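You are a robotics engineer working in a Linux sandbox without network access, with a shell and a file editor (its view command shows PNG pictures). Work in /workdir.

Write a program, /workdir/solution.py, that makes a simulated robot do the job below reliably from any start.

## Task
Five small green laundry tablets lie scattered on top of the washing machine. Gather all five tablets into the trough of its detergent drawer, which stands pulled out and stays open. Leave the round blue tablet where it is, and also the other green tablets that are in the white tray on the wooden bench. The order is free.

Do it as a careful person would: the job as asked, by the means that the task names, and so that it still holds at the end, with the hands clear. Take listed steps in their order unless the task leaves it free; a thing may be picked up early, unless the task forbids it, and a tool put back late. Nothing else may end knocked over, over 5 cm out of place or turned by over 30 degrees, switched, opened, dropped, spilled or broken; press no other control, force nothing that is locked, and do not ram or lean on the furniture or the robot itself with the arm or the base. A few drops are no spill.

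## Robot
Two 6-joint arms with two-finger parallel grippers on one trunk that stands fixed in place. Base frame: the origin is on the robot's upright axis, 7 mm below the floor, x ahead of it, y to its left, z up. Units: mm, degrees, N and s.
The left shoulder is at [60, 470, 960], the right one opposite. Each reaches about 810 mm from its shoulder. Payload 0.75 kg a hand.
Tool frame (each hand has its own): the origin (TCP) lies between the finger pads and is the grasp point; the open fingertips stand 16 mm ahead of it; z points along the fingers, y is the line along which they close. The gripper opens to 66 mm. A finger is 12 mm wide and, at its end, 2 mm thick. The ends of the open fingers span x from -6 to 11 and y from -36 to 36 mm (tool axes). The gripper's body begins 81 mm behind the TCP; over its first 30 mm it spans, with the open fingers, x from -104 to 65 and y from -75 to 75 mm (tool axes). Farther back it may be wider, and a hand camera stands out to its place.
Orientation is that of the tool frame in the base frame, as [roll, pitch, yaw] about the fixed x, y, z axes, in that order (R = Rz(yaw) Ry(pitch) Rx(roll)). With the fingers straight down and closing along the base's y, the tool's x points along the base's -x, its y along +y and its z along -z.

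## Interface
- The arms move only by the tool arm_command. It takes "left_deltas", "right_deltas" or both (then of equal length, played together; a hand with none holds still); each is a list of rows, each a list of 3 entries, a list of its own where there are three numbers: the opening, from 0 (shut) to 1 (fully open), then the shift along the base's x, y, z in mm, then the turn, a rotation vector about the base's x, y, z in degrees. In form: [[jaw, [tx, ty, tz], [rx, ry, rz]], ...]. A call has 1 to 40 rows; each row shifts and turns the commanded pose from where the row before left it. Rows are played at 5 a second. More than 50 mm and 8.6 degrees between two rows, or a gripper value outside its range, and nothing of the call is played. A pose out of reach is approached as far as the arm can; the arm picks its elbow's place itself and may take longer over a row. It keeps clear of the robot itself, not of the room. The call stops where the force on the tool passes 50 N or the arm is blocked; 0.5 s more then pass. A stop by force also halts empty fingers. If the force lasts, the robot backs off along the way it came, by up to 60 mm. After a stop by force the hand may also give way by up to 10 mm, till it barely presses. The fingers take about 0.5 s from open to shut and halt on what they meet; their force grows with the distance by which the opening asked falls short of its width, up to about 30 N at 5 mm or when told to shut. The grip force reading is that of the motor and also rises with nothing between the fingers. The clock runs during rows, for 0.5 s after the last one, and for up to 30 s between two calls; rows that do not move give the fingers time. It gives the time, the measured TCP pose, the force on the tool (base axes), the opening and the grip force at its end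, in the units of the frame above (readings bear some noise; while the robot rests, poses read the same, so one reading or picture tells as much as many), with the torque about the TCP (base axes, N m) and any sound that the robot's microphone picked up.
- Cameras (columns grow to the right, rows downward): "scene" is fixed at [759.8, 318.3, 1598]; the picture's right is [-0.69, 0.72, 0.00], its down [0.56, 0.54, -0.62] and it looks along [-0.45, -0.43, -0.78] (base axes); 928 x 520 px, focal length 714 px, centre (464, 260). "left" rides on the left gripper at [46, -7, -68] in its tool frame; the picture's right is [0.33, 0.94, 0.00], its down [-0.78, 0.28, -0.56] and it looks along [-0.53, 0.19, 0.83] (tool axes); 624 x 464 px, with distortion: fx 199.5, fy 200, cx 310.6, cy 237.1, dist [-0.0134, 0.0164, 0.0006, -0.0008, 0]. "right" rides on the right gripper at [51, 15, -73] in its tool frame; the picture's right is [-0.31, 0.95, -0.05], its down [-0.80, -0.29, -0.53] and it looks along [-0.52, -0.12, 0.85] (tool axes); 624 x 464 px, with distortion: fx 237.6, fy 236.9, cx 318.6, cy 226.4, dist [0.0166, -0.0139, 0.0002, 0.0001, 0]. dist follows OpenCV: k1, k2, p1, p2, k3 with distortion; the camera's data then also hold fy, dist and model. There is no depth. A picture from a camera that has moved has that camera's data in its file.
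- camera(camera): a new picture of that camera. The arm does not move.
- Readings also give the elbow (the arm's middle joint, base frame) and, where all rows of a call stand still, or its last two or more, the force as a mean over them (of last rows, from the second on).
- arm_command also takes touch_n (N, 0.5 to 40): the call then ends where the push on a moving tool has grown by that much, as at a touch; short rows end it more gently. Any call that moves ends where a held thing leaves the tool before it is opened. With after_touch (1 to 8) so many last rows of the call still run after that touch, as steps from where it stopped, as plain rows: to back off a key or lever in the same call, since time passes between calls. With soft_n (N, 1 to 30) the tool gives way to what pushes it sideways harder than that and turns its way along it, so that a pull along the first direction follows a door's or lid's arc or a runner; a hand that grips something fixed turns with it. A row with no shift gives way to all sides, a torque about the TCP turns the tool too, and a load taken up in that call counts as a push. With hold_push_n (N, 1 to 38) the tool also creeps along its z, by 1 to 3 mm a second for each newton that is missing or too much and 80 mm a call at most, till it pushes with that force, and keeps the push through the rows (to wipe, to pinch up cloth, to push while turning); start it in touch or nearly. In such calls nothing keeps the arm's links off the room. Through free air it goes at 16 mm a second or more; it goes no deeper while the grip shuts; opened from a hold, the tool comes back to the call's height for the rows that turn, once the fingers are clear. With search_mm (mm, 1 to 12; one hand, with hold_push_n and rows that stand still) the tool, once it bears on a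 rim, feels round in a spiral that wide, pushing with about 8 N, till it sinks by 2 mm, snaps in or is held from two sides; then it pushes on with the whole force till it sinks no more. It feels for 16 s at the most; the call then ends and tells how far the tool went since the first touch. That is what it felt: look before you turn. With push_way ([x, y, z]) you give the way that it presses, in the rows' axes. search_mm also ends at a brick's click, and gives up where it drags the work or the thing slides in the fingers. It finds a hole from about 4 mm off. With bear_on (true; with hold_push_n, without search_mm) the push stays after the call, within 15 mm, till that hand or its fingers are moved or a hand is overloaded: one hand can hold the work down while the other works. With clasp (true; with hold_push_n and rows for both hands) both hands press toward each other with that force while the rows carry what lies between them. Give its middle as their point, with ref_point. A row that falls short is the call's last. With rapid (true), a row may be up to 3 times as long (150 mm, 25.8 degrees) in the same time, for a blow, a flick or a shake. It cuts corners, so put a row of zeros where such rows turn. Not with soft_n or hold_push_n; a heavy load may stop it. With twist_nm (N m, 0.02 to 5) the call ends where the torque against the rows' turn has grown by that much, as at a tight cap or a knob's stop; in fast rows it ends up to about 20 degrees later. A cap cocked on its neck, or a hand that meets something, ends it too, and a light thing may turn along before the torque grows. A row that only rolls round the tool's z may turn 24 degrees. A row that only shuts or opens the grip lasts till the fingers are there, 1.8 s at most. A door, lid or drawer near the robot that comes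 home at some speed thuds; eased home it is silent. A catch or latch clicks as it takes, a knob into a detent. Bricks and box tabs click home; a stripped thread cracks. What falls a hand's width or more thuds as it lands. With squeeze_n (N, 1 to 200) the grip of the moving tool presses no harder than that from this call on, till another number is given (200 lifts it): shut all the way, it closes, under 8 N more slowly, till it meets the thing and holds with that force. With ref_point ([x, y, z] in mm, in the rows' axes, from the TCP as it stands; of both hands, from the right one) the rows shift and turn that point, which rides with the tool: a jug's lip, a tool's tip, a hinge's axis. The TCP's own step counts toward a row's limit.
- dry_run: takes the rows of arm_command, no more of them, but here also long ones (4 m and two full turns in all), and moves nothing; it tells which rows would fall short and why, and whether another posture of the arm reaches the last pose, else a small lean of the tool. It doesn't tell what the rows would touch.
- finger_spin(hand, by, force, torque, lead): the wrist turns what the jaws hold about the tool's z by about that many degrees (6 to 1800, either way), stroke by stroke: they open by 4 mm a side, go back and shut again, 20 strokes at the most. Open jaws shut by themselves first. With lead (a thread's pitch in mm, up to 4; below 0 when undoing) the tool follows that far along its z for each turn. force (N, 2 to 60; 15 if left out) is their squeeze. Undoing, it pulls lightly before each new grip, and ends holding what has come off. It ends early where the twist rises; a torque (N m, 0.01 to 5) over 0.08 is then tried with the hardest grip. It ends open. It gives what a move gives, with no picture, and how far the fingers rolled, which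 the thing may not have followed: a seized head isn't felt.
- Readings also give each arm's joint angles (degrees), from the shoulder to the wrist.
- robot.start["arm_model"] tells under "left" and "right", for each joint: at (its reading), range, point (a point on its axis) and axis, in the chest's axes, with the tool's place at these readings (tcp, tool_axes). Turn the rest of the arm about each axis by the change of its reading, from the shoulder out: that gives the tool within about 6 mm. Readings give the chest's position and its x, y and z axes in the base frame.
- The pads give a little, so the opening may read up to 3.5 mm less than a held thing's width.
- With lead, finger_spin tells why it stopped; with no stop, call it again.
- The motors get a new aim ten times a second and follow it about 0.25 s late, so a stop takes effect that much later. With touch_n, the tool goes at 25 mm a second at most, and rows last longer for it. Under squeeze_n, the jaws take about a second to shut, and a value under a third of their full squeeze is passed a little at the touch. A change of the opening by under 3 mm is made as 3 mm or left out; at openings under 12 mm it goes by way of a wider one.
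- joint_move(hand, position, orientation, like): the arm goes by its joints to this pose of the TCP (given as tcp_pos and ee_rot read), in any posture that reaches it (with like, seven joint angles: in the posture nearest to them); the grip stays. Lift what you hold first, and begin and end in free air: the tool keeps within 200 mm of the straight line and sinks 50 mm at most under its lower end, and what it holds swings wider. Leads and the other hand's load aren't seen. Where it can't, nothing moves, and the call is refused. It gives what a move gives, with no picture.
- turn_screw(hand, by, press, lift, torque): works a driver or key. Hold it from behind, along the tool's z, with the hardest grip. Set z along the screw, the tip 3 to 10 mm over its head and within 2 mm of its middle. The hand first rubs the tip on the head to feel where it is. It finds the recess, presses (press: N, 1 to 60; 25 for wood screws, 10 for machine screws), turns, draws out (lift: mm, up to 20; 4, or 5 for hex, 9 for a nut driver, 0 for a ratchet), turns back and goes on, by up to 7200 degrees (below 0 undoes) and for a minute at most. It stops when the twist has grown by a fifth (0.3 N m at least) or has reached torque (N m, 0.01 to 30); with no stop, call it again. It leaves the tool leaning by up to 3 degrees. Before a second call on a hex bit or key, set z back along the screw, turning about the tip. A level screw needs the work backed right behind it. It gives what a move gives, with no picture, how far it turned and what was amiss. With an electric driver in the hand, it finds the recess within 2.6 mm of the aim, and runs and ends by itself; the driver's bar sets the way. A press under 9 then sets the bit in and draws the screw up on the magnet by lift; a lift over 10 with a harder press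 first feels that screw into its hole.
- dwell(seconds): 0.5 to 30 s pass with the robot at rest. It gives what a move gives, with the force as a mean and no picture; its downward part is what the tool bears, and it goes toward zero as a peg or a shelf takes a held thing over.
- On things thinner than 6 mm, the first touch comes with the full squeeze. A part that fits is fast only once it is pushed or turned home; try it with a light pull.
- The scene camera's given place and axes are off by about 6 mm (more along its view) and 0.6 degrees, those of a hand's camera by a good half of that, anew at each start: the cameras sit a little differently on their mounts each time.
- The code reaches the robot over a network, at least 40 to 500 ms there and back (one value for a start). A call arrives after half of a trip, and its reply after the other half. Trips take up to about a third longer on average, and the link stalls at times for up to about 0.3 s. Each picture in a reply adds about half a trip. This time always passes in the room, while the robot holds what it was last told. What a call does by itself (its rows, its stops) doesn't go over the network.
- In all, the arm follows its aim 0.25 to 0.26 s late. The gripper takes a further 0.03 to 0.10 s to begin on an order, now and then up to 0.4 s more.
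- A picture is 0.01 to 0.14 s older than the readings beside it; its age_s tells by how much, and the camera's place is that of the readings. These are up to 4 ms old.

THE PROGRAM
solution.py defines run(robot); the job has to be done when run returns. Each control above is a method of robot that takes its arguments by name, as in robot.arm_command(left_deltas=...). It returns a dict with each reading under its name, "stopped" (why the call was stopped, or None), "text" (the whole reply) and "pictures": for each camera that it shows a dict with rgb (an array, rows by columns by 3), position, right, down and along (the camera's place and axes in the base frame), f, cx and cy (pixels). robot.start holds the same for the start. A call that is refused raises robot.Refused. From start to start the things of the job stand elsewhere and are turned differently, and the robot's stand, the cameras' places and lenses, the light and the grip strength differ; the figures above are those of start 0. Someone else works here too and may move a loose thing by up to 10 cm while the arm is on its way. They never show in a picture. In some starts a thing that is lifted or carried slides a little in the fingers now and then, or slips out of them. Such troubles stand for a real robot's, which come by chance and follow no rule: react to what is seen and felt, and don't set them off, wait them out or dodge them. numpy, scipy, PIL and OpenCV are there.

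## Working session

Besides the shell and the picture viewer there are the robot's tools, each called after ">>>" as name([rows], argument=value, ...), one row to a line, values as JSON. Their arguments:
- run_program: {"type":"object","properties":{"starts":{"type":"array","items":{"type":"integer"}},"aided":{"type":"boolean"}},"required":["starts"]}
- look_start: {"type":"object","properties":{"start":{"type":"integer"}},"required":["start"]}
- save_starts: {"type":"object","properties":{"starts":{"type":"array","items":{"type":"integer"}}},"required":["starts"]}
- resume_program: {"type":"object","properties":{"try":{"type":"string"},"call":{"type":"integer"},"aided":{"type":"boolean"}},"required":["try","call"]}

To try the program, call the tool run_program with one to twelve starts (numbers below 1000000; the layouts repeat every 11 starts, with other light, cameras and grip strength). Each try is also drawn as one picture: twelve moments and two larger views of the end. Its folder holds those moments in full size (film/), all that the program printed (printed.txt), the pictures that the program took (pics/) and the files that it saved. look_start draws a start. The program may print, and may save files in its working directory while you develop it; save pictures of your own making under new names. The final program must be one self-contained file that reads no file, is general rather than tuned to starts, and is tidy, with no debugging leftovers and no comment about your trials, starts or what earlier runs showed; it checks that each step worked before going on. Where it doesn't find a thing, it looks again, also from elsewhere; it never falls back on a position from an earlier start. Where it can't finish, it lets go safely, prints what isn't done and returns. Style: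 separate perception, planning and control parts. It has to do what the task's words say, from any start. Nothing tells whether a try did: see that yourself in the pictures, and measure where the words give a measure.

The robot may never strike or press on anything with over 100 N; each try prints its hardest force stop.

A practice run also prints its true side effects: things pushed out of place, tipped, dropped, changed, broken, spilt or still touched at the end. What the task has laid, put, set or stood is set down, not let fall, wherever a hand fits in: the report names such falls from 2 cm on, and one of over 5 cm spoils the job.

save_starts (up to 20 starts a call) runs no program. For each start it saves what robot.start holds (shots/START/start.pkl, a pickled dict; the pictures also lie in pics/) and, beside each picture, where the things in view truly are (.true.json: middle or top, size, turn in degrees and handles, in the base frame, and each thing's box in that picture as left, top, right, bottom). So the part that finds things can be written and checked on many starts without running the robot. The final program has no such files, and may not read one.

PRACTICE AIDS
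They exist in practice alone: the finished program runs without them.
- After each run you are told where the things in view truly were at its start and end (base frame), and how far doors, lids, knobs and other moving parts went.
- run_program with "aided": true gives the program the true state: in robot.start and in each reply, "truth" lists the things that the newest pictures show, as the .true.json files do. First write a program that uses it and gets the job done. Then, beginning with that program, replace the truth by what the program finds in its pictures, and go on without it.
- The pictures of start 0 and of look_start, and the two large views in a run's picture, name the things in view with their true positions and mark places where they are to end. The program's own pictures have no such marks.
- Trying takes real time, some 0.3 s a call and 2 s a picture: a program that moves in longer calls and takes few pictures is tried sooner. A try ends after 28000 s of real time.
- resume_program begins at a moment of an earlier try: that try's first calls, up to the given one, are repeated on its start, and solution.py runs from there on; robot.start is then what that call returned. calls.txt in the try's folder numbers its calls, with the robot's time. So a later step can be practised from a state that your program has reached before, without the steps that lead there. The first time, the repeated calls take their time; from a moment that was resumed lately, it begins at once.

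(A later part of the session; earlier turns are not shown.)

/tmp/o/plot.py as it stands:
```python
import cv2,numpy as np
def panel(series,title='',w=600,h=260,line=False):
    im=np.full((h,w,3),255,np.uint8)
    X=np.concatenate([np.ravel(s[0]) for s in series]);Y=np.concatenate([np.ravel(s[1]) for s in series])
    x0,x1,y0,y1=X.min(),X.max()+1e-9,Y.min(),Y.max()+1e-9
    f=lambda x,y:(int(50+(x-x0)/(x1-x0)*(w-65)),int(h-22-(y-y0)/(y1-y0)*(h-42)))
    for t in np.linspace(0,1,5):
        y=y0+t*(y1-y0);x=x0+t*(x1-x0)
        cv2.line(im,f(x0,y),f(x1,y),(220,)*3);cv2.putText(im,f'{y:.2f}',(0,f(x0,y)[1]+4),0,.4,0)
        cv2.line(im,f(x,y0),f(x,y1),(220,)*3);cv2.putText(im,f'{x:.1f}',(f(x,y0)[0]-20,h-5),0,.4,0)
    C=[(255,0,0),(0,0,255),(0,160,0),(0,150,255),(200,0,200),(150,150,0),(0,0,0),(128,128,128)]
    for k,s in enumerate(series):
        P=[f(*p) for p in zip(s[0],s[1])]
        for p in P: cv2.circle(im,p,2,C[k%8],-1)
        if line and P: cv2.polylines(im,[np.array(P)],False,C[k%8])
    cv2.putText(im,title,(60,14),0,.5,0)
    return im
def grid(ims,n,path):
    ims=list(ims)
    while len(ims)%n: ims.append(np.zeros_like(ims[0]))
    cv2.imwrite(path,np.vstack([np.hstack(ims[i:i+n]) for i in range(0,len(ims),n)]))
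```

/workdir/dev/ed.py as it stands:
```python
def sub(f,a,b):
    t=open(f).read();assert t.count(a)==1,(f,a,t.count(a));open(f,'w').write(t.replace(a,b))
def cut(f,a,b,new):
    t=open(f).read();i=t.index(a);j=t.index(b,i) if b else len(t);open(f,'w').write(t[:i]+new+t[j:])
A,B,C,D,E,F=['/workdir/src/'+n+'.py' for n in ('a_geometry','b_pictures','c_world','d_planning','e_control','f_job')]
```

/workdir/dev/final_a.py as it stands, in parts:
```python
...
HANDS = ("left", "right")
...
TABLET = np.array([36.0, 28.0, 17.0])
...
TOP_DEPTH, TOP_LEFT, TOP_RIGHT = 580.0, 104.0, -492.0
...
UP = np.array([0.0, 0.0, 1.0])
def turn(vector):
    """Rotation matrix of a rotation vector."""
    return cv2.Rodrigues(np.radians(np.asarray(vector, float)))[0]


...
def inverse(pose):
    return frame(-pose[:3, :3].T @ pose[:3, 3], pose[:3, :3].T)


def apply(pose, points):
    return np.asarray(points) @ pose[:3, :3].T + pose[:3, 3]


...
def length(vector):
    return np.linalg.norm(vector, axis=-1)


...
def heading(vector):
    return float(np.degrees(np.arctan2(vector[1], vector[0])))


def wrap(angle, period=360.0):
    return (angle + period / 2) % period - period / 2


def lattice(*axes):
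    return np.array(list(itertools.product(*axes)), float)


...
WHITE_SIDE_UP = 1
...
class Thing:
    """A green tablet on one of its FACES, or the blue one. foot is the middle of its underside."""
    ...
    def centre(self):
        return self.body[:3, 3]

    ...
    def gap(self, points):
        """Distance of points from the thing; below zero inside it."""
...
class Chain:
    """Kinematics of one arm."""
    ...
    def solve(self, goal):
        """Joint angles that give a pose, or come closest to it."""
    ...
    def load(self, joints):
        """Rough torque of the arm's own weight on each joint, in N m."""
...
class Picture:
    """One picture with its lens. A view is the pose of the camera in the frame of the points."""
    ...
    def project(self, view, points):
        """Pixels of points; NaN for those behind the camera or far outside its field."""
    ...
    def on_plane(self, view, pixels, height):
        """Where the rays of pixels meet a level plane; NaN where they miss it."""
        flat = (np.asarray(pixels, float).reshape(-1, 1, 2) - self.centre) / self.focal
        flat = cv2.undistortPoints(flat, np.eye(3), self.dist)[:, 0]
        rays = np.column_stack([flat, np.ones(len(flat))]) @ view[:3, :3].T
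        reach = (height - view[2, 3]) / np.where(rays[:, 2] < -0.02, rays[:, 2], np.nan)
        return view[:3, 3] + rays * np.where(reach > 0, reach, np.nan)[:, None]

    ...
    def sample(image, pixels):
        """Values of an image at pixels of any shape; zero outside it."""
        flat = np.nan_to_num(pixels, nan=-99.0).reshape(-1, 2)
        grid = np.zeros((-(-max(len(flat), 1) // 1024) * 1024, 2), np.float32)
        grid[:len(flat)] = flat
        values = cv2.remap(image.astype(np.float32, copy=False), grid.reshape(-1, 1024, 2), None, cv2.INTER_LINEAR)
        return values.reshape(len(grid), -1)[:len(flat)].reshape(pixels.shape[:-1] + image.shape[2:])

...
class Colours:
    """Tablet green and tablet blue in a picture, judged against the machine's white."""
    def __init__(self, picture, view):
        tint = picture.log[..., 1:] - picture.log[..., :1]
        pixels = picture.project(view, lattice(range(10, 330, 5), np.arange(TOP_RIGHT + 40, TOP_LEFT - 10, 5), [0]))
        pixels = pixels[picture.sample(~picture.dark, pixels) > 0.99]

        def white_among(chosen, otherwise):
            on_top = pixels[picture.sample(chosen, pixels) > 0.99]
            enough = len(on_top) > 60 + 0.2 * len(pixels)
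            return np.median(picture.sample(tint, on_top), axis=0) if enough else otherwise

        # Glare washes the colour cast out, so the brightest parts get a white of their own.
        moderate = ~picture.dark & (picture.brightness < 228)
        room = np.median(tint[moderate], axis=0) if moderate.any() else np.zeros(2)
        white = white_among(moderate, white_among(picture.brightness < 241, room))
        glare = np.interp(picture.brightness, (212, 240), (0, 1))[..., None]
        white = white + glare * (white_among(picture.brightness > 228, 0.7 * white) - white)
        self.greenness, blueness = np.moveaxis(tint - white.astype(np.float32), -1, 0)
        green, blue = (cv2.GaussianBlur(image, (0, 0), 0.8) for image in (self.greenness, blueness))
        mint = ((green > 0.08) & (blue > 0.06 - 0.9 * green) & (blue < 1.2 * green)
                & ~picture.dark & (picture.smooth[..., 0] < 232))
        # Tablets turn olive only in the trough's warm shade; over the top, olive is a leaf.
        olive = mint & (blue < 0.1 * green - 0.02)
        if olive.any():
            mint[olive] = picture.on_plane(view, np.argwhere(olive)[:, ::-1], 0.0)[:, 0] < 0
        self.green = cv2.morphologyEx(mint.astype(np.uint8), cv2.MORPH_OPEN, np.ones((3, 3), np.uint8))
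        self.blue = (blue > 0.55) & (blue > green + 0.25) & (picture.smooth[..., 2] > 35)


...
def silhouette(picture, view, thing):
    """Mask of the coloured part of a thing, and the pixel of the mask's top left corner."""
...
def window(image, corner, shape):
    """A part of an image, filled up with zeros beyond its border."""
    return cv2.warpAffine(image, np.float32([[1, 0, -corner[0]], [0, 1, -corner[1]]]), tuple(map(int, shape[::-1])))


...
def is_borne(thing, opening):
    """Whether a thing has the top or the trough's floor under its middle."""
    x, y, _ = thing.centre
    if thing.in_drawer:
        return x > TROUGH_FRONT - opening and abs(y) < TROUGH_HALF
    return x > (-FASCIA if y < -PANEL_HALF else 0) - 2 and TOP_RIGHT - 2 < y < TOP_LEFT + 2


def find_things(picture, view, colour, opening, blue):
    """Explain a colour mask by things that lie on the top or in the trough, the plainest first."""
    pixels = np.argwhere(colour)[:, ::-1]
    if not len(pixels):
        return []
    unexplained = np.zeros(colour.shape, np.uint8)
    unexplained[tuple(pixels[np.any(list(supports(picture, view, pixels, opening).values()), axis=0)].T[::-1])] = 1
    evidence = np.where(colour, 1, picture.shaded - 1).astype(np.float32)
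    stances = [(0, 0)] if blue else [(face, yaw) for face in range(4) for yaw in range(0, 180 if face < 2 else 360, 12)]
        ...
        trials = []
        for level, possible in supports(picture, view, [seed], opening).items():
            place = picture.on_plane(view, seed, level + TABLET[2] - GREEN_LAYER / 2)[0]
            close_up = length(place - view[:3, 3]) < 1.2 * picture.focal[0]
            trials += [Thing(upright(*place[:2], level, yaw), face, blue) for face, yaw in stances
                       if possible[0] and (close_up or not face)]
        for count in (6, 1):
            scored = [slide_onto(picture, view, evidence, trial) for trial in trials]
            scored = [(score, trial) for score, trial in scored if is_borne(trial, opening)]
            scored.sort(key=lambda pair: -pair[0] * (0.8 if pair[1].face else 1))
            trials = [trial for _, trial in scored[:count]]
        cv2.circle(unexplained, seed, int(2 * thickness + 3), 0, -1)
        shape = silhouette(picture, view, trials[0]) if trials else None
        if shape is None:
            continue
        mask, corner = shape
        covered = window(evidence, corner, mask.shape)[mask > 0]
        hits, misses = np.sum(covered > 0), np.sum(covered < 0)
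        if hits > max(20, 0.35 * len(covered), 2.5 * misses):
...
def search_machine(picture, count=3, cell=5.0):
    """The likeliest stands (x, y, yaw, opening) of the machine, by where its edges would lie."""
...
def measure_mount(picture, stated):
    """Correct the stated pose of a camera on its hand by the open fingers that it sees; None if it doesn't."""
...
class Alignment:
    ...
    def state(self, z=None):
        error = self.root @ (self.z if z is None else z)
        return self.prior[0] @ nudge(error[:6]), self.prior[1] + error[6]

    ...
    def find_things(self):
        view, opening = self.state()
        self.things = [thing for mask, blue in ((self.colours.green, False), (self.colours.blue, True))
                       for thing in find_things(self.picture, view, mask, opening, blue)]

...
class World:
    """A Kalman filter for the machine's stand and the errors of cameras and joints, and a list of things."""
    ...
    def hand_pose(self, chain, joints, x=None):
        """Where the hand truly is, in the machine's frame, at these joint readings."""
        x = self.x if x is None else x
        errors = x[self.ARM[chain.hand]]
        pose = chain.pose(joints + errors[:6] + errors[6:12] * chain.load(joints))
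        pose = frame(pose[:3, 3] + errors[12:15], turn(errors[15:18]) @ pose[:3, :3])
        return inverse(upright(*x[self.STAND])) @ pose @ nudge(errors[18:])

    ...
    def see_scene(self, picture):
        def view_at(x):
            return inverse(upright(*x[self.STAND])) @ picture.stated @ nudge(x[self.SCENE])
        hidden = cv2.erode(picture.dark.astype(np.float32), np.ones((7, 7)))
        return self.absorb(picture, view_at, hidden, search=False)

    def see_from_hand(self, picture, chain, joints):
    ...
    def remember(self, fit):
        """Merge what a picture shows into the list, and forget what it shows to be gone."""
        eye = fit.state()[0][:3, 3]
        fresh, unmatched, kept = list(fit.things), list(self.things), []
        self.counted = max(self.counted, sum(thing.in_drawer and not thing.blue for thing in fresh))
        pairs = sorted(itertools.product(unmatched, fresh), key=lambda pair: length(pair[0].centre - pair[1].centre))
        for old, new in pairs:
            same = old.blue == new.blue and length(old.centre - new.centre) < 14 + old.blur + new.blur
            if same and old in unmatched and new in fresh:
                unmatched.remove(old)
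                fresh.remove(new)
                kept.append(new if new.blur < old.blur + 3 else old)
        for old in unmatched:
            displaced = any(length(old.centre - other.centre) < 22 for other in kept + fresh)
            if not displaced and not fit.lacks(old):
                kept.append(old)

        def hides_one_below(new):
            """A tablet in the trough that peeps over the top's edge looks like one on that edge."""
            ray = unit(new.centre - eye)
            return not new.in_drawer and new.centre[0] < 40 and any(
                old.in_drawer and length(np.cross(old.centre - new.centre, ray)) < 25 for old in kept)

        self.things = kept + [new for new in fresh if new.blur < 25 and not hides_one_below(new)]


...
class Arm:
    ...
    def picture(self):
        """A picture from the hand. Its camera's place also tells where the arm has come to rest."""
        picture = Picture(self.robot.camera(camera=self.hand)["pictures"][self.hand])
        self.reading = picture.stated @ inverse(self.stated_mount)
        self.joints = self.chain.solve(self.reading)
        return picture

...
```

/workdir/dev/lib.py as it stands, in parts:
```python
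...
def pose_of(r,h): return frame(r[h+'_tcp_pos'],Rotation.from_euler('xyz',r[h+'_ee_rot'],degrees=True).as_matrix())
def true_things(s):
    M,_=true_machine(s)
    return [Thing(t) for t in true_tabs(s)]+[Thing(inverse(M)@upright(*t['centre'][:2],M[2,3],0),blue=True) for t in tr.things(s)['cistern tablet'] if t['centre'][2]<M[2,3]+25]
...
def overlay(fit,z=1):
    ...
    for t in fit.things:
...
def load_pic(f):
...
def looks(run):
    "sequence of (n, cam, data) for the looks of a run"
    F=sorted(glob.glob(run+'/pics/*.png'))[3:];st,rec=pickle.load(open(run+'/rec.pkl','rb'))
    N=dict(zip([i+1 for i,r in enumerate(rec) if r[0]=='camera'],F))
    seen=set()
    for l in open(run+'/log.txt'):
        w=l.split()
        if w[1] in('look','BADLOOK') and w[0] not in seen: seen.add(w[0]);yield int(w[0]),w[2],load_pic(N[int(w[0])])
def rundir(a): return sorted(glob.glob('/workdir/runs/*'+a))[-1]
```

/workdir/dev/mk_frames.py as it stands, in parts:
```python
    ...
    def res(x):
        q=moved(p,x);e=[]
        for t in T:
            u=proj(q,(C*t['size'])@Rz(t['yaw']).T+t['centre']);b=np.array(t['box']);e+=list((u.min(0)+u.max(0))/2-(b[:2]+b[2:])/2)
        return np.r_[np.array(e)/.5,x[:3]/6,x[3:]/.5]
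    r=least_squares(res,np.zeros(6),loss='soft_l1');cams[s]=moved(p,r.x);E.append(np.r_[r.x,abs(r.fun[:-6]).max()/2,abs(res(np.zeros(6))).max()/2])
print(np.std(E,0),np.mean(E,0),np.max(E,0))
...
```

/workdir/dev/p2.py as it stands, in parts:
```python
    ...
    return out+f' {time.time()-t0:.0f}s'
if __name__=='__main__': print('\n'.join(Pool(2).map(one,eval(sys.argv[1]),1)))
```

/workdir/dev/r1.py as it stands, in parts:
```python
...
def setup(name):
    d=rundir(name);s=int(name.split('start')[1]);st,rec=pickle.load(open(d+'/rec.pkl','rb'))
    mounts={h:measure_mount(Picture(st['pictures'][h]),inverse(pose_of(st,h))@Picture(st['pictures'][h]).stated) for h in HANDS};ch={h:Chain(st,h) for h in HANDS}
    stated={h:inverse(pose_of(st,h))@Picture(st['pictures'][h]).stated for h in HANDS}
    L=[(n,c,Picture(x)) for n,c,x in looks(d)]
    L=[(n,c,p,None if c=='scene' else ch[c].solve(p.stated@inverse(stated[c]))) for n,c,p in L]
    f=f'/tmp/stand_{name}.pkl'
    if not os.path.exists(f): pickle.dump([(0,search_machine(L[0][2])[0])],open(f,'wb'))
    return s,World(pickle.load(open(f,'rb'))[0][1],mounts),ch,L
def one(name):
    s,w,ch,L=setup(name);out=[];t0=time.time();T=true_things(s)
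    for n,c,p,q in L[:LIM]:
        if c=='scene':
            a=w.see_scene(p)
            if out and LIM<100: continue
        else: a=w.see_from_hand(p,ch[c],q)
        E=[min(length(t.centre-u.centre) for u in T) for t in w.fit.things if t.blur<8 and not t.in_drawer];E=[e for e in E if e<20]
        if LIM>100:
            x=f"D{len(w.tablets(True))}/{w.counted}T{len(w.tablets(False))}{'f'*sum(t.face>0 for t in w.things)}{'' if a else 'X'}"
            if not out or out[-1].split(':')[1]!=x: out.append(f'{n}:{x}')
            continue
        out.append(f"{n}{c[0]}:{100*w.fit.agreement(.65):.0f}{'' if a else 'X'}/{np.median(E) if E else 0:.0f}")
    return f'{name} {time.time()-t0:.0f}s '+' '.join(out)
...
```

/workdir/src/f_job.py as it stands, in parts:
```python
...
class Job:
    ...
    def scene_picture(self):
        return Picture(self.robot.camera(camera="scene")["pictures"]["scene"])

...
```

```bash
cd /workdir/dev && cat > r2.py <<'E'
"replay a final-build run: python r2.py NAME missScene lo hi"
from lib import *
def seq(name,notheld=()):
    d=rundir(name);s=int(name.split('start')[1]);st=pickle.load(open(f'/workdir/shots/{s}/start.pkl','rb'))
    stated={h:inverse(pose_of(st,h))@Picture(st['pictures'][h]).stated for h in HANDS}
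    mounts={h:measure_mount(Picture(st['pictures'][h]),stated[h]) for h in HANDS};ch={h:Chain(st,h) for h in HANDS}
    F=sorted(glob.glob(d+'/pics/*.png'))[3:];N=[int(os.path.basename(f)[:3]) for f in F];C=[os.path.basename(f)[4:-4] for f in F]
    L=[(N[i],C[i],Picture(load_pic(F[i]))) for i in range(len(F)) if not(4<i<len(F)-2 and C[i+2]=='scene' and N[i+2] not in notheld)]
    L=[(n,c,p,None if c=='scene' else ch[c].solve(p.stated@inverse(stated[c]))) for n,c,p in L]
    f=f'/tmp/stand_{name}.pkl'
    if not os.path.exists(f): pickle.dump([(0,search_machine(L[0][2])[0])],open(f,'wb'))
    return s,World(pickle.load(open(f,'rb'))[0][1],mounts),ch,L
def S(T): return ' '.join(f"{'B' if t.blue else 'T'}{'f%d'%t.face if t.face else ''}({t.centre[0]:.0f},{t.centre[1]:.0f},{heading(t.foot[:3,0])%180:.0f}|{t.blur:.0f})" for t in sorted(T,key=lambda t:t.centre[0]) if not t.in_drawer)
def P(a):
    az=heading(a[:3,1])-90;R=turn(-UP*az)@a[:3,:3];return f"({a[0,3]:.0f},{a[1,3]:.0f},{a[2,3]:.1f} a{wrap(az):.0f} t{np.degrees(np.arcsin(R[0,2])):.0f})"
if __name__=='__main__':
    m,lo,hi=map(int,sys.argv[2:5]);s,w,ch,L=seq(sys.argv[1],[m]);ims=[]
    for n,c,p,q in L:
        if n>hi: break
        a=w.see_scene(p) if c=='scene' else w.see_from_hand(p,ch[c],q)
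        if n>=lo:
            print(n,c,f'{a:.2f}',P(w.hand_pose(ch[c],q)) if q is not None else '','| pic',S(w.fit.things),'| world',S(w.things))
            if c!='scene':
                im=overlay(w.fit);im[w.fit.colours.green>0]//=2;cv2.putText(im,str(n),(5,25),0,.8,(0,255,255),2);ims.append(im)
    pickle.dump(ims,open(f'/tmp/ims{s}.pkl','wb'))
E
export OMP_NUM_THREADS=1; python r2.py 016_start725904 165 146 170 > /tmp/a.txt & python r2.py 016_start4107 151 133 158 > /tmp/b.txt; wait; cat /tmp/a.txt /tmp/b.txt
```

```text
146 right 0.68 (42,-67,68.5 a60 t45) | pic T(31,-85,57|1) B(130,-36,0|7) | world T(31,-85,57|1) T(120,-313,159|2) B(130,-36,0|7) Tf1(144,-321,156|5)
147 scene 0.79  | pic T(30,-83,58|18) B(133,-36,0|7) | world T(31,-85,57|1) B(133,-36,0|7) Tf1(144,-321,156|5)
151 left 0.81 (45,-60,68.2 a-114 t20) | pic T(31,-83,58|2) | world T(31,-83,58|2) B(133,-36,0|7) Tf1(144,-321,156|5)
157 left 0.82 (46,-58,23.3 a-114 t20) | pic T(31,-83,58|3) | world T(31,-83,58|3) B(133,-36,0|7) Tf1(144,-321,156|5)
164 left 0.82 (48,-59,63.8 a-114 t20) | pic T(31,-83,57|3) B(130,-34,0|12) | world T(31,-83,57|3) B(133,-36,0|7) Tf1(144,-321,156|5)
165 scene 0.82  | pic T(31,-83,57|5) B(134,-36,0|7) | world T(31,-83,57|5) B(134,-36,0|7) Tf1(144,-321,156|5)
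167 left 0.61 (32,-83,70.0 a-33 t10) | pic T(30,-83,57|2) | world T(30,-83,57|2) B(134,-36,0|7) Tf1(144,-321,156|5)
170 left 0.59 (31,-84,21.3 a-32 t10) | pic T(30,-83,57|2) | world T(30,-83,57|2) B(134,-36,0|7) Tf1(144,-321,156|5)
133 scene 0.69  | pic T(179,-270,15|13) B(198,-112,0|18) | world T(188,-272,157|6) T(189,-323,148|4) B(199,-115,0|8)
138 right 0.72 (187,-277,66.4 a67 t30) | pic T(186,-269,19|2) T(188,-324,148|8) B(201,-122,0|12) | world T(186,-269,19|2) T(189,-323,148|4) B(199,-115,0|8)
140 right 0.79 (185,-277,67.0 a91 t50) | pic T(186,-269,18|4) B(202,-124,0|16) | world T(186,-269,18|4) T(189,-323,148|4) B(199,-115,0|8)
143 right 0.75 (187,-277,21.7 a90 t50) | pic  | world T(186,-269,18|4) B(199,-115,0|8)
150 right 0.78 (187,-276,71.6 a90 t50) | pic T(186,-269,18|3) B(201,-125,0|15) | world T(186,-269,18|3) B(199,-115,0|8)
151 scene 0.68  | pic T(181,-269,13|13) T(181,-324,140|15) | world T(181,-324,140|15) T(186,-269,18|3) B(199,-115,0|8)
153 right 0.72 (181,-326,65.2 a50 t20) | pic T(186,-269,18|4) T(188,-324,148|2) | world T(186,-269,18|4) T(188,-324,148|2) B(199,-115,0|8)
158 right 0.72 (187,-326,21.8 a58 t20) | pic T(186,-269,18|6) T(188,-324,148|2) B(196,-125,0|27) | world T(186,-269,18|6) T(188,-324,148|2) B(199,-115,0|8)
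```

```bash
cd /workdir/dev && export OMP_NUM_THREADS=1; python r2.py 016_start725904 165 126 146 | cut -c1-260; python - <<'E'
import pickle,cv2,glob,numpy as np
ims=pickle.load(open('/tmp/ims725904.pkl','rb'))
ims.insert(-1,cv2.imread(glob.glob('/workdir/runs/016_start725904/pics/139*.png')[0]))
cv2.imwrite('/tmp/p.png',np.hstack([cv2.resize(i,(468,348),interpolation=cv2.INTER_AREA) for i in ims[-4:]]))
E
```

```text
126 scene 0.87  | pic T(120,-313,158|4) B(134,-36,0|6) | world T(120,-313,158|4) B(134,-36,0|6)
130 right 0.80 (117,-314,67.1 a-21 t25) | pic Tf1(144,-321,156|5) | world B(134,-36,0|6) Tf1(144,-321,156|5)
132 right 0.82 (142,-320,69.5 a-18 t30) | pic  | world B(134,-36,0|6) Tf1(144,-321,156|5)
136 right 0.77 (141,-321,22.2 a-18 t30) | pic T(120,-313,159|2) | world T(120,-313,159|2) B(134,-36,0|6) Tf1(144,-321,156|5)
146 right 0.68 (42,-67,68.5 a60 t45) | pic T(31,-85,57|1) B(130,-36,0|7) | world T(31,-85,57|1) T(120,-313,159|2) B(130,-36,0|7) Tf1(144,-321,156|5)
```

View /tmp/p.png

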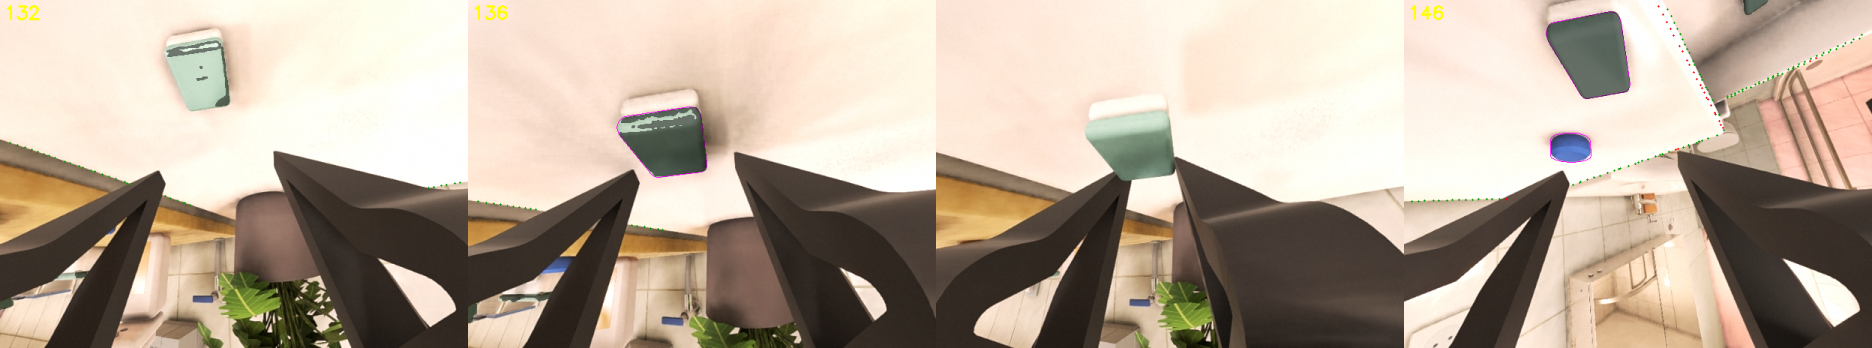

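```bash
cd /workdir/dev && export OMP_NUM_THREADS=1; cat > c9.py <<'E'
from r2 import *
import lib
s,w,ch,L=seq('016_start725904',[165]);out={}
for n,c,p,q in L:
    if n>136: break
    if n==130: pickle.dump((w.x,w.covariance,[(t.foot,t.face,t.blue,t.blur) for t in w.things]),open('/tmp/w130.pkl','wb'))
    a=w.see_scene(p) if c=='scene' else w.see_from_hand(p,ch[c],q)
    if c=='right': out[n]=w.fit.state()[0]
pickle.dump(out,open('/tmp/views.pkl','wb'))
E
python c9.py; python - <<'E'
import os;os.chdir('/workdir/dev');import sys;sys.path.insert(0,'.')
from lib import *
np.set_printoptions(precision=3)
V=pickle.load(open('/tmp/views.pkl','rb'))
for n,v in V.items():
    p=Picture(load_pic(f'/workdir/runs/016_start725904/pics/{n:03d}_right.png'))
    tint=p.log[...,1:]-p.log[...,:1]
    px=p.project(v,lattice(range(10,330,5),np.arange(TOP_RIGHT+40,TOP_LEFT-10,5),[0]));px=px[p.sample(~p.dark,px)>.99]
    o=[]
    for ch in (~p.dark&(p.brightness<228),p.brightness<241,p.brightness>228):
        t=px[p.sample(ch,px)>.99];o.append((len(t),np.median(p.sample(tint,t),axis=0) if len(t) else None))
    print(n,len(px),*o,'room',np.median(tint[~p.dark&(p.brightness<228)],axis=0))
    if n==132:
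        for x,y in ((270,110),(265,68),(265,48),(150,60),(400,100)): print('   ',p.smooth[y,x],tint[y,x])
E
```

```text
81 6123 (248, array([0.084, 0.001], dtype=float32)) (321, array([ 0.047, -0.012], dtype=float32)) (5769, array([-0.038, -0.087], dtype=float32)) room [-0.109 -0.211]
83 3419 (237, array([0.085, 0.001], dtype=float32)) (276, array([ 0.071, -0.002], dtype=float32)) (3110, array([-0.01 , -0.056], dtype=float32)) room [-0.11  -0.214]
86 4901 (208, array([0.087, 0.   ], dtype=float32)) (263, array([ 0.081, -0.003], dtype=float32)) (4593, array([-0.029, -0.08 ], dtype=float32)) room [-0.112 -0.247]
88 3659 (266, array([0.092, 0.008], dtype=float32)) (313, array([0.073, 0.004], dtype=float32)) (3326, array([-0.037, -0.085], dtype=float32)) room [-0.108 -0.213]
95 2896 (471, array([0.148, 0.254], dtype=float32)) (574, array([0.131, 0.011], dtype=float32)) (2358, array([-0.018, -0.065], dtype=float32)) room [-0.112 -0.223]
106 2808 (238, array([0.134, 0.423], dtype=float32)) (274, array([0.097, 0.031], dtype=float32)) (2518, array([-0.004, -0.047], dtype=float32)) room [-0.128 -0.252]
130 2816 (95, array([ 0.085, -0.017], dtype=float32)) (115, array([-0.035, -0.124], dtype=float32)) (2692, array([-0.071, -0.123], dtype=float32)) room [-0.162 -0.356]
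132 2615 (80, array([ 0.094, -0.003], dtype=float32)) (95, array([ 0.084, -0.018], dtype=float32)) (2512, array([-0.003, -0.055], dtype=float32)) room [-0.162 -0.356]
    [203.043 224.029 202.471] [ 0.095 -0.003]
    [212.7   232.153 212.497] [ 0.084 -0.001]
    [254.824 250.849 236.563] [-0.015 -0.072]
    [254.148 241.675 224.955] [-0.049 -0.118]
    [254.485 252.104 234.653] [-0.009 -0.079]
136 1953 (137, array([ 0.114, -0.019], dtype=float32)) (188, array([-0.077, -0.15 ], dtype=float32)) (1778, array([-0.031, -0.086], dtype=float32)) room [-0.151 -0.314]
```

>>> save_starts(starts=[300,301,302,303,304,305,306,307,308,309,310,18342,77215,130989,246813,351170,468022,590431,613578,839267])

```text
shots/300: start.pkl, pics/000_scene.true.json, pics/000_right.true.json, pics/000_left.true.json
shots/301: start.pkl, pics/000_scene.true.json, pics/000_right.true.json, pics/000_left.true.json
shots/302: start.pkl, pics/000_scene.true.json, pics/000_right.true.json, pics/000_left.true.json
shots/303: start.pkl, pics/000_scene.true.json, pics/000_right.true.json, pics/000_left.true.json
shots/304: start.pkl, pics/000_scene.true.json, pics/000_right.true.json, pics/000_left.true.json
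shots/305: start.pkl, pics/000_scene.true.json, pics/000_right.true.json, pics/000_left.true.json
shots/306: start.pkl, pics/000_scene.true.json, pics/000_right.true.json, pics/000_left.true.json
shots/307: start.pkl, pics/000_scene.true.json, pics/000_right.true.json, pics/000_left.true.json
shots/308: start.pkl, pics/000_scene.true.json, pics/000_right.true.json, pics/000_left.true.json
shots/309: start.pkl, pics/000_scene.true.json, pics/000_right.true.json, pics/000_left.true.json
shots/310: start.pkl, pics/000_scene.true.json, pics/000_right.true.json, pics/000_left.true.json
shots/18342: start.pkl, pics/000_scene.true.json, pics/000_right.true.json, pics/000_left.true.json
shots/77215: start.pkl, pics/000_scene.true.json, pics/000_right.true.json, pics/000_left.true.json
shots/130989: start.pkl, pics/000_scene.true.json, pics/000_right.true.json, pics/000_left.true.json
shots/246813: start.pkl, pics/000_scene.true.json, pics/000_right.true.json, pics/000_left.true.json
shots/351170: start.pkl, pics/000_scene.true.json, pics/000_right.true.json, pics/000_left.true.json
shots/468022: start.pkl, pics/000_scene.true.json, pics/000_right.true.json, pics/000_left.true.json
shots/590431: start.pkl, pics/000_scene.true.json, pics/000_right.true.json, pics/000_left.true.json
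shots/613578: start.pkl, pics/000_scene.true.json, pics/000_right.true.json, pics/000_left.true.json
shots/839267: start.pkl, pics/000_scene.true.json, pics/000_right.true.json, pics/000_left.true.json
```

```bash
cd /workdir/dev && cat > ds.py <<'E'
"cache the fitted views of all looks"
from r2 import *
import r1
from multiprocessing import Pool
cv2.setNumThreads(1)
def load(name): return r1.setup(name) if name<'015' or os.path.exists(rundir(name)+'/rec.pkl') else seq(name,{'016_start4107':[151],'016_start725904':[165]}.get(name,()))
def one(name):
    f=f'/workdir/dev/ds/{name}.pkl'
    if os.path.exists(f): return
    s,w,ch,L=load(name);out=[]
    for n,c,p,q in L:
        a=w.see_scene(p) if c=='scene' else w.see_from_hand(p,ch[c],q)
        out.append((n,c,a,*w.fit.state(),[(t.foot,t.face,t.blue,t.blur) for t in w.fit.things]))
    pickle.dump(out,open(f,'wb'))
NAMES=[os.path.basename(d) for d in sorted(glob.glob('/workdir/runs/01[1256]_start*')) if '951386' not in d]
if __name__=='__main__':
    os.makedirs('ds',exist_ok=True);Pool(2).map(one,NAMES,1)
E
export OMP_NUM_THREADS=1; nohup python ds.py > /tmp/ds.txt 2>&1 &
sleep 570; ls /workdir/dev/ds | wc -l; cat /tmp/ds.txt
```

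```text
34
multiprocessing.pool.RemoteTraceback: 
"""
Traceback (most recent call last):
  File "/workdir/dev/ds.py", line 10, in one
    s,w,ch,L=load(name);out=[]
             ~~~~^^^^^^
  File "/workdir/dev/ds.py", line 6, in load
    def load(name): return r1.setup(name) if name<'015' or os.path.exists(rundir(name)+'/rec.pkl') else seq(name,{'016_start4107':[151],'016_start725904':[165]}.get(name,()))
                                                                                                        ~~~^^^^^^^^^^^^^^^^^^^^^^^^^^^^^^^^^^^^^^^^^^^^^^^^^^^^^^^^^^^^^^^^^^^
  File "/workdir/dev/r2.py", line 11, in seq
    if not os.path.exists(f): pickle.dump([(0,search_machine(L[0][2])[0])],open(f,'wb'))
                                              ~~~~~~~~~~~~~~~~~~~~~~~^^^
IndexError: list index out of range
"""

The above exception was the direct cause of the following exception:

Traceback (most recent call last):
  File "/workdir/dev/ds.py", line 17, in <module>
    os.makedirs('ds',exist_ok=True);Pool(2).map(one,NAMES,1)
                                    ~~~~~~~~~~~^^^^^^^^^^^^^
IndexError: list index out of range
```

```bash
cd /workdir/dev && for d in ../runs/01[1256]_start*; do n=$(basename $d); [ -f ds/$n.pkl ] || (echo $n; ls $d/pics | grep png | head -22 | tr '\n' ' ' | sed 's/.png//g;s/_left/L/g;s/_right/R/g;s/_scene/S/g'; echo); done
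cat > m1.py <<'E'
"quality of the green mask over the cached views"
from lib import *
from multiprocessing import Pool
cv2.setNumThreads(1)
def pics(name):
    d=rundir(name)
    if os.path.exists(d+'/rec.pkl'): return {n:x for n,c,x in looks(d)}
    return {int(os.path.basename(f)[:3]):load_pic(f) for f in sorted(glob.glob(d+'/pics/*.png'))[3:]}
def one(f):
    name=os.path.basename(f)[:-4];s=int(name.split('start')[1]);D=pickle.load(open(f,'rb'));X=pics(name);T=[t for t in true_things(s) if not t.blue];R=[];Fp=[];Fa=[]
    last=[max([d[0] for d in D if any(not b and not fa and length(ft[:3,3]-t.foot[:3,3])<5 for ft,fa,b,bl in d[5])]) for t in T]
    for n,c,a,v,o,th in D:
        if not a: continue
        p=Picture(X[n]);C=Colours(p,v)
        for t,l in zip(T,last):
            sh=silhouette(p,v,t) if n<=l and length(t.centre-v[:3,3])<1.3*p.focal[0] else None
            if sh is None: continue
            m=cv2.erode(sh[0],np.ones((3,3)),borderValue=0)>0;vis=window(1-p.shaded,sh[1],m.shape)>0.9
            if (m&vis).sum()>max(60,.9*m.sum()): R.append((window(C.green,sh[1],m.shape)[m&vis].mean(),name,n,c[0]))
        found=find_things(p,v,C.green,o,False);al=np.zeros(C.green.shape,np.float32)
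        for t in found+[Thing(*x) for x in th]+T:
            sh=silhouette(p,v,replace(t,face=0))
            if sh: al=np.maximum(al,window(sh[0],-sh[1],al.shape))
        g=(C.green>0)&(cv2.dilate(al,np.ones((9,9)))==0);px=np.argwhere(g)[:,::-1]
        if len(px):
            q=p.on_plane(v,px,17);k=((q[:,0]>15)&(q[:,0]<330)&(q[:,1]>TOP_RIGHT+20)&(q[:,1]<TOP_LEFT-10)).sum()
            Fp.append((k,name,n,c[0]))
        Fa+=[(name[9:],n,c[0],t.face) for t in found if t.face and not t.in_drawer]
        Fa+=[None for t in found if t.in_drawer]
    return R,Fp,Fa
if __name__=='__main__':
    O=Pool(2).map(one,sorted(glob.glob('ds/*.pkl')),1);R,Fp,Fa=[sum((o[i] for o in O),[]) for i in range(3)]
    r=np.array([x[0] for x in R]);print(len(r),'cover<',[(k,int((r<k).sum())) for k in (.3,.5,.7,.85)],'in drawer',Fa.count(None))
    print(' '.join(f'{n[9:]}:{i}{c}={v:.2f}' for v,n,i,c in sorted(R)[:24]))
    print('FP',[(k,sum(x[0]>k for x in Fp)) for k in (50,200,1000)],' '.join(f'{n[9:]}:{i}{c}={v}' for v,n,i,c in sorted(Fp)[::-1][:14]))
    print('faces',' '.join(f'{x[0]}:{x[1]}{x[2]}f{x[3]}' for x in Fa if x))
E
export OMP_NUM_THREADS=1; time python m1.py
```

```text
015_start306
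000L 000R 000S 003S 006S 007L 012L 015L 017L 018S 020L 024L 028L 038L 039S 042L 045L 049L 057L 058S 063R 065R 
015_start308
000L 000R 000S 003S 006S 007L 012L 015L 017L 018S 020L 024L 028L 036L 037S 039L 043L 047L 056L 058S 061L 065L 
016_start951386
000L 000R 000S 003S 007R 010R 013R 014S 016R 020R 024R 034R 035S 038R 043R 047R 056R 057S 061R 064R 068R 077R 
861 cover< [(0.3, 12), (0.5, 13), (0.7, 15), (0.85, 32)] in drawer 1322
309:38l=0.00 613578:85s=0.04 613578:146s=0.04 613578:126s=0.04 309:15l=0.05 613578:107s=0.05 613578:56s=0.06 613578:37s=0.06 613578:3s=0.06 613578:13s=0.06 199:13l=0.10 725904:132r=0.14 725904:130r=0.32 309:88l=0.56 4107:99r=0.64 304:10r=0.74 4107:12l=0.75 4107:10l=0.76 304:13r=0.76 4107:150r=0.77 4107:140r=0.78 4107:138r=0.78 4107:15l=0.79 4107:15l=0.79
FP [(50, np.int64(42)), (200, np.int64(30)), (1000, np.int64(21))] 302:52r=22463 104:43r=17496 18342:53r=14936 4107:96r=11787 468022:53r=8994 104:78r=8812 18342:97r=5673 590431:60r=4012 202:74r=3560 4107:143r=3472 4107:140r=3419 130989:12l=3260 303:63r=3257 304:105r=2942
faces 201:100sf3 201:125sf3 202:77rf2 301:97rf2 302:52rf2 305:150sf3 305:173sf3 305:192sf3 309:91lf1 4107:96rf3
real	2m3.785s
user	3m56.528s
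sys	0m2.232s
```

```bash
cd /workdir/dev && cat > m2.py <<'E'
from m1 import *
ims=[]
for a in sys.argv[1:]:
    s,n=a.split(':');f=sorted(glob.glob(f'ds/*start{s}.pkl'))[-1];d=[d for d in pickle.load(open(f,'rb')) if d[0]==int(n)][0]
    p=Picture(pics(os.path.basename(f)[:-4])[int(n)]);C=Colours(p,d[3]);im=bgr(p)
    cv2.drawContours(im,cv2.findContours(C.green,cv2.RETR_LIST,cv2.CHAIN_APPROX_NONE)[0],-1,(255,0,255),2)
    if d[1]=='scene': im=im[:,120:820].copy()
    cv2.putText(im,a,(5,30),0,1.1,(0,0,255),2);ims.append(cv2.resize(im,(390,290),interpolation=cv2.INTER_AREA))
grid(ims,min(4,len(ims)),'/tmp/p.png')
E
python m2.py 309:38 309:15 613578:85 199:13 302:52 104:43 18342:53 4107:96 130989:12 590431:60 309:91 301:97
```

```text
(no output)
```

View /tmp/p.png

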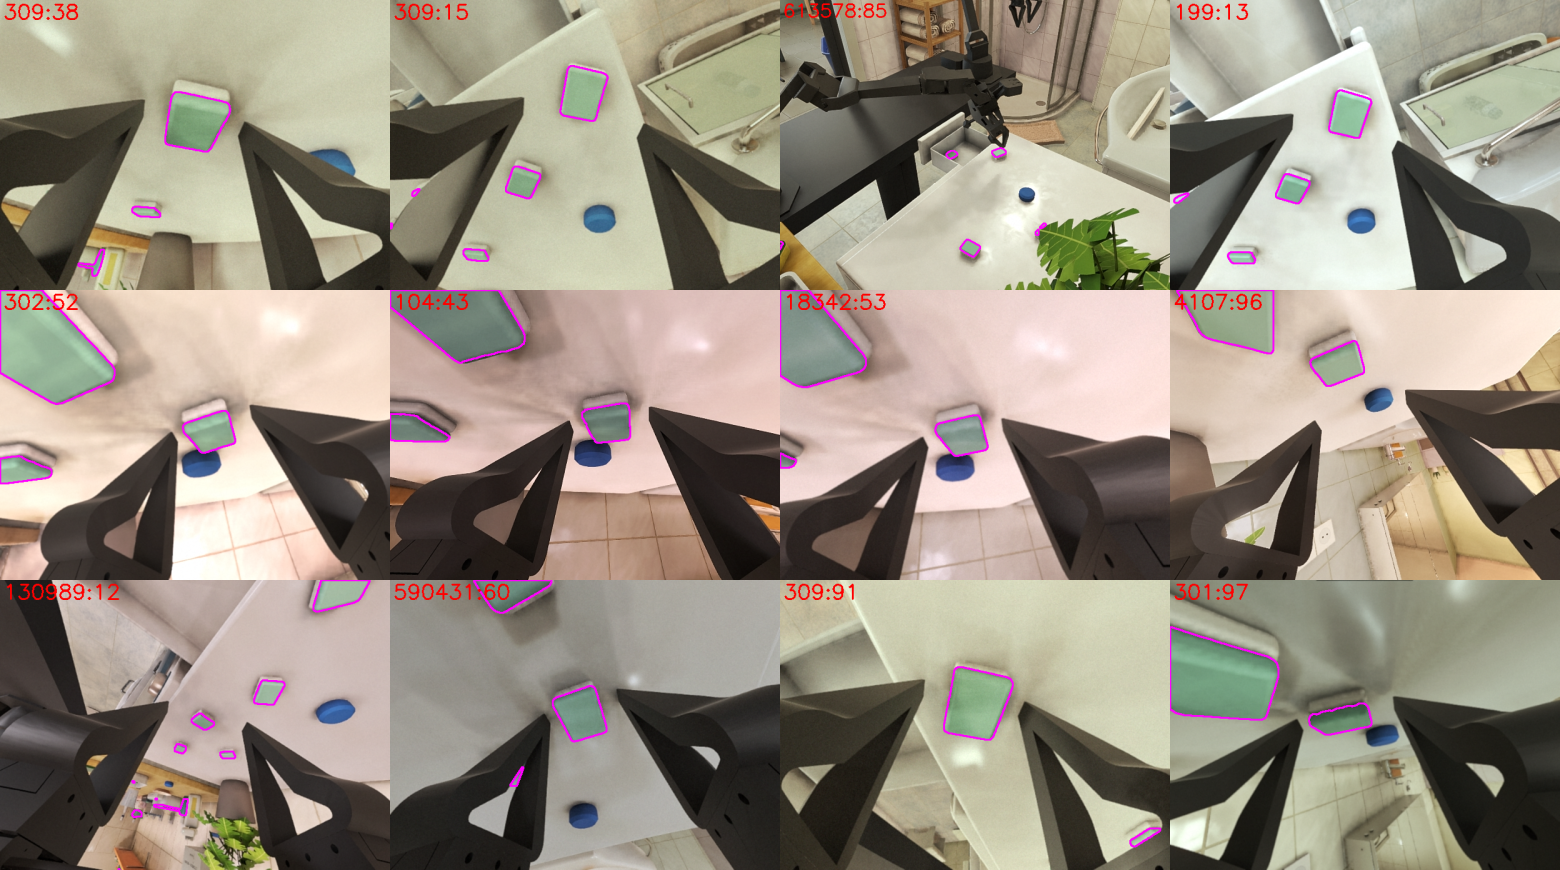

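```bash
cd /workdir/dev && export OMP_NUM_THREADS=1 && python - <<'E'
from ed import *
sub('m1.py',"        p=Picture(X[n]);C=Colours(p,v)","""        p=Picture(X[n])
        if GAIN:
            if n%3: continue
            px=p.project(v,lattice(range(10,330,10),range(-450,90,10),[0]));px=px[p.sample(~p.dark,px)>.99]
            if len(px)<20: continue
            p=Picture({**X[n],'rgb':np.clip(p.rgb*GAIN/np.median(p.sample(p.brightness,px)),0,255)})
        C=Colours(p,v)""")
sub('m1.py',"def pics(","GAIN=float(os.environ.get('GAIN',0))\ndef pics(")
sub('m1.py',"        g=(C.green>0)&","""        for t in T:
            q=p.project(v,apply(t.body,lattice(range(-21,22,3),range(-17,18,3),(0,10))));q=q[np.isfinite(q).all(1)]
            if len(q)>2: cv2.fillConvexPoly(al,cv2.convexHull(np.int32(q)),1)
        g=(C.green>0)&""")
sub('m1.py',"[:24]","[:16]");sub('m1.py',"[:14]","[:8]");sub('m1.py',"sum(x[0]>k for x in Fp)","int(sum(x[0]>k for x in Fp))")
E
GAIN=275 python m1.py
python - <<'E'
from ed import *
sub(B,'''        white = white_among(moderate, white_among(picture.brightness < 241, room))
''','''        washed = white_among(picture.brightness > 228, room)
        white = white_among(moderate, white_among(picture.brightness < 241, np.clip(room, washed - 0.06, washed + 0.06)))
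''')
sub(B,'''def find_things(picture, view, colour, opening, blue):''','''def lacks_white(picture, view, thing, green_pixel):
    """Whether a tablet that is taken to lie white side up has no upper face lighter than its green."""
    if thing.face != WHITE_SIDE_UP:
        return False
    upper = picture.project(view, apply(thing.foot, lattice((-10, 0, 10), (-8, 0, 8), (TABLET[2],))))
    return np.percentile(picture.sample(picture.grey, upper), 25) < picture.grey[green_pixel[::-1]]


def find_things(picture, view, colour, opening, blue):''')
sub(B,'''            scored = [(score, trial) for score, trial in scored if is_borne(trial, opening)]
''','''            scored = [(score, trial) for score, trial in scored
                      if is_borne(trial, opening) and not lacks_white(picture, view, trial, seed)]
''')
sub(C,'''            displaced = any(length(old.centre - other.centre) < 22 for other in kept + fresh)
''','''            displaced = any(other.in_drawer == old.in_drawer and other.gap(old.centre) < 10 for other in kept + fresh)
''')
E
GAIN=275 python m1.py; python m1.py
```

```text
302 cover< [(0.3, 10), (0.5, 10), (0.7, 15), (0.85, 33)] in drawer 414
107:60r=0.00 202:36r=0.00 202:36r=0.00 202:36r=0.00 839267:63l=0.00 839267:63l=0.00 309:15l=0.03 613578:126s=0.07 613578:3s=0.09 839267:60l=0.13 839267:60l=0.54 18342:15l=0.58 109:33l=0.63 4107:99r=0.64 309:15l=0.67 206:51r=0.71
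FP [(50, 7), (200, 3), (1000, 0)] 206:147l=613 613578:15l=289 103:87r=218 202:87s=92 468022:108r=91 200:87s=91 200:126s=81 100:138s=49
faces 109:33lf1 305:150sf3 305:192sf3 18342:15lf3 4107:96rf3 839267:60lf1 839267:60lf3
302 cover< [(0.3, 6), (0.5, 6), (0.7, 9), (0.85, 24)] in drawer 415
107:60r=0.00 839267:63l=0.00 839267:63l=0.00 613578:126s=0.02 309:15l=0.03 613578:3s=0.04 4107:99r=0.64 309:15l=0.67 4107:150r=0.68 206:51r=0.71 4107:138r=0.76 4107:15l=0.76 309:66r=0.76 4107:12l=0.77 206:33l=0.78 4107:21l=0.79
FP [(50, 5), (200, 1), (1000, 0)] 206:108l=431 202:87s=92 200:87s=90 200:126s=77 200:162s=51 100:138s=49 613578:84r=46 100:156s=44
faces 201:60sf3 305:150sf3 305:192sf3 4107:96rf3
861 cover< [(0.3, 11), (0.5, 11), (0.7, 13), (0.85, 29)] in drawer 1320
309:38l=0.00 613578:85s=0.04 613578:146s=0.04 613578:126s=0.04 309:15l=0.05 613578:107s=0.05 613578:56s=0.06 613578:37s=0.06 613578:3s=0.06 613578:13s=0.06 199:13l=0.10 309:88l=0.56 4107:99r=0.64 304:10r=0.74 4107:12l=0.75 4107:10l=0.76
FP [(50, 8), (200, 2), (1000, 0)] 4107:143r=791 725904:157l=381 18342:146s=100 202:87s=85 200:87s=85 202:121s=82 200:126s=72 202:157s=69
faces 201:100sf3 201:125sf3 202:77rf2 301:97rf2 302:52rf2 305:150sf3 305:173sf3 305:192sf3 4107:96rf3
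```

```bash
cd /workdir/dev && export OMP_NUM_THREADS=1 && cat > m3.py <<'E'
from m1 import *
from r2 import S
for a in sys.argv[1:]:
    s,n=a.split(':');f=sorted(glob.glob(f'ds/*start{s}.pkl'))[-1];d=[d for d in pickle.load(open(f,'rb')) if d[0]==int(n)][0]
    p=Picture(pics(os.path.basename(f)[:-4])[int(n)]);C=Colours(p,d[3]);T=true_things(int(s))
    for t in find_things(p,d[3],C.green,d[4],False):
        u=min(T,key=lambda u:length(u.centre-t.centre))
        if t.face and not t.in_drawer: print(a,S([t]),'true',S([u]))
    if GAIN:
        px=p.project(d[3],lattice(range(10,330,10),range(-450,90,10),[0]));px=px[p.sample(~p.dark,px)>.99];g=GAIN/np.median(p.sample(p.brightness,px));print(a,g,g*np.median(p.smooth[C.green>0],axis=0))
E
python m3.py 201:100 202:77 301:97 302:52 305:150 4107:96; GAIN=275 python m3.py 107:60 839267:63; python m2.py 305:150 201:100 107:60 839267:63
```

```text
201:100 Tf3(26,8,168|3) true T(68,8,12|0)
202:77 Tf2(180,-272,144|13) true T(180,-267,18|0)
301:97 Tf2(174,-267,156|8) true T(180,-267,18|0)
302:52 Tf2(77,-246,156|11) true T(85,-247,31|0)
305:150 Tf3(22,13,24|6) true T(37,-21,138|0)
4107:96 Tf3(181,-266,60|12) true T(180,-267,18|0)
107:60 1.2934572 [139.4 170.1 144.4]
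839267:63 1.3424282 [134.7 157.7 141.8]
```

View /tmp/p.png

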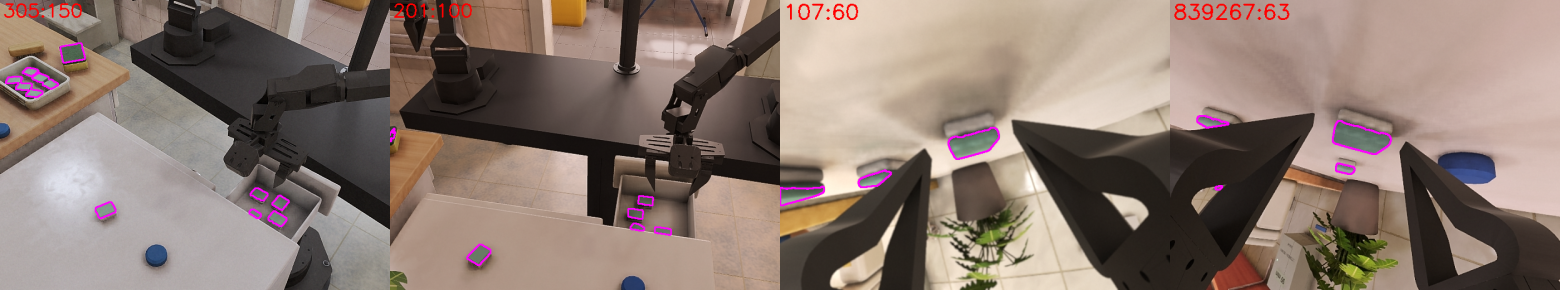

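```bash
cd /workdir/dev && export OMP_NUM_THREADS=1 && python s2.py "range(60)" | tail -8 | cut -c1-200; python - <<'E'
import glob,os,sys
sys.path.insert(0,'.')
from r2 import *
import r1
d='/workdir/runs/016_start4107'
F=[int(os.path.basename(f)[:3]) for f in sorted(glob.glob(d+'/pics/*.png'))[3:]]
C=[l.split()[0] for l in open(d+'/calls.txt') if 'camera' in l];print('call of 143:',C[F.index(143)])
s,w,ch,L=r1.setup('014_start12');o=[]
for n,c,p,q in L:
    a=w.see_scene(p) if c=='scene' else w.see_from_hand(p,ch[c],q)
    o+=[f'{n}{c[0]}:'+S([t]) for t in w.fit.things if t.face==1 and not t.in_drawer]
print(*o)
E
cat > /workdir/solution.py <<'E'
def run(robot):
    print(robot.start["right_gripper_width"], robot.start["right_grip_force"])
E
```

```text
5 a0.72 z1.2 [-15  13  -1   1  -1] n0 [0 0 0] 
40 a0.76 z0.9 [-1  7 -4  1 -4] n5 [ 3  3 12] 
46 a0.86 z0.5 [-15  -4   1  -1   3] n5 [3 2 9] 
57 a0.86 z1.0 [5 9 0 0 1] n5 [2 1 3] 
call of 143: 117
46l:Tf1(57,86,132|6) 98r:Tf1(52,90,60|15) 103l:Tf1(57,85,144|6) 106l:Tf1(57,85,132|6) 119l:Tf1(57,86,132|6)
```

```bash
cd /workdir/dev && export OMP_NUM_THREADS=1 && cat s2.py | head -20; grep -E 'Tf1|grasp' ../runs/014_start12/log.txt | awk '{printf "%s%s ",$1,substr($2,1,1)}'; echo; python - <<'E'
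import sys
sys.path.insert(0,'.')
from r2 import *
import r1,lib
s,w,ch,L=r1.setup('014_start12');o=[];lib.lacks_white=lambda *a:False
for n,c,p,q in L:
    a=w.see_scene(p) if c=='scene' else w.see_from_hand(p,ch[c],q)
    o+=[f'{n}{c[0]}:'+S([t]) for t in w.fit.things if t.face==1 and not t.in_drawer]
print(*o)
E
```

```text
from lib import *
from multiprocessing import Pool
import os
cv2.setNumThreads(1)
def one(s):
    p=Picture(tr.shot(s)['pictures']['scene']);M,o=true_machine(s)
    f=f'/tmp/st{s}.pkl'
    if not os.path.exists(f): pickle.dump(search_machine(p),open(f,'wb'))
    t=time.time();w=World(pickle.load(open(f,'rb'))[0][1],{});a=w.see_scene(p);E,extra=grade(w.things,s)
    if len(E)==6 and not extra and a: return ""
    return f"{s} a{w.fit.agreement(.65):.2f} z{length(w.fit.z):.1f} {(w.x[:5]-np.r_[M[:3,3],heading(M[:3,0]),o]).round().astype(int)} n{len(E)} {E.max(0,initial=0).round().astype(int)} {extra or ''}"
if __name__=='__main__':
    print('\n'.join(filter(None,Pool(2).map(one,eval(sys.argv[1])))))
12g 30g 46l 60g 84g 98l 99l 103l 103g 106l 116l 117l 119l 119g 122l 136g 153g 170g 187g 
46l:Tf1(57,86,132|6) 98r:Tf1(52,90,60|15) 103l:Tf1(57,85,144|6) 106l:Tf1(57,85,132|6) 119l:Tf1(57,86,132|6)
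```

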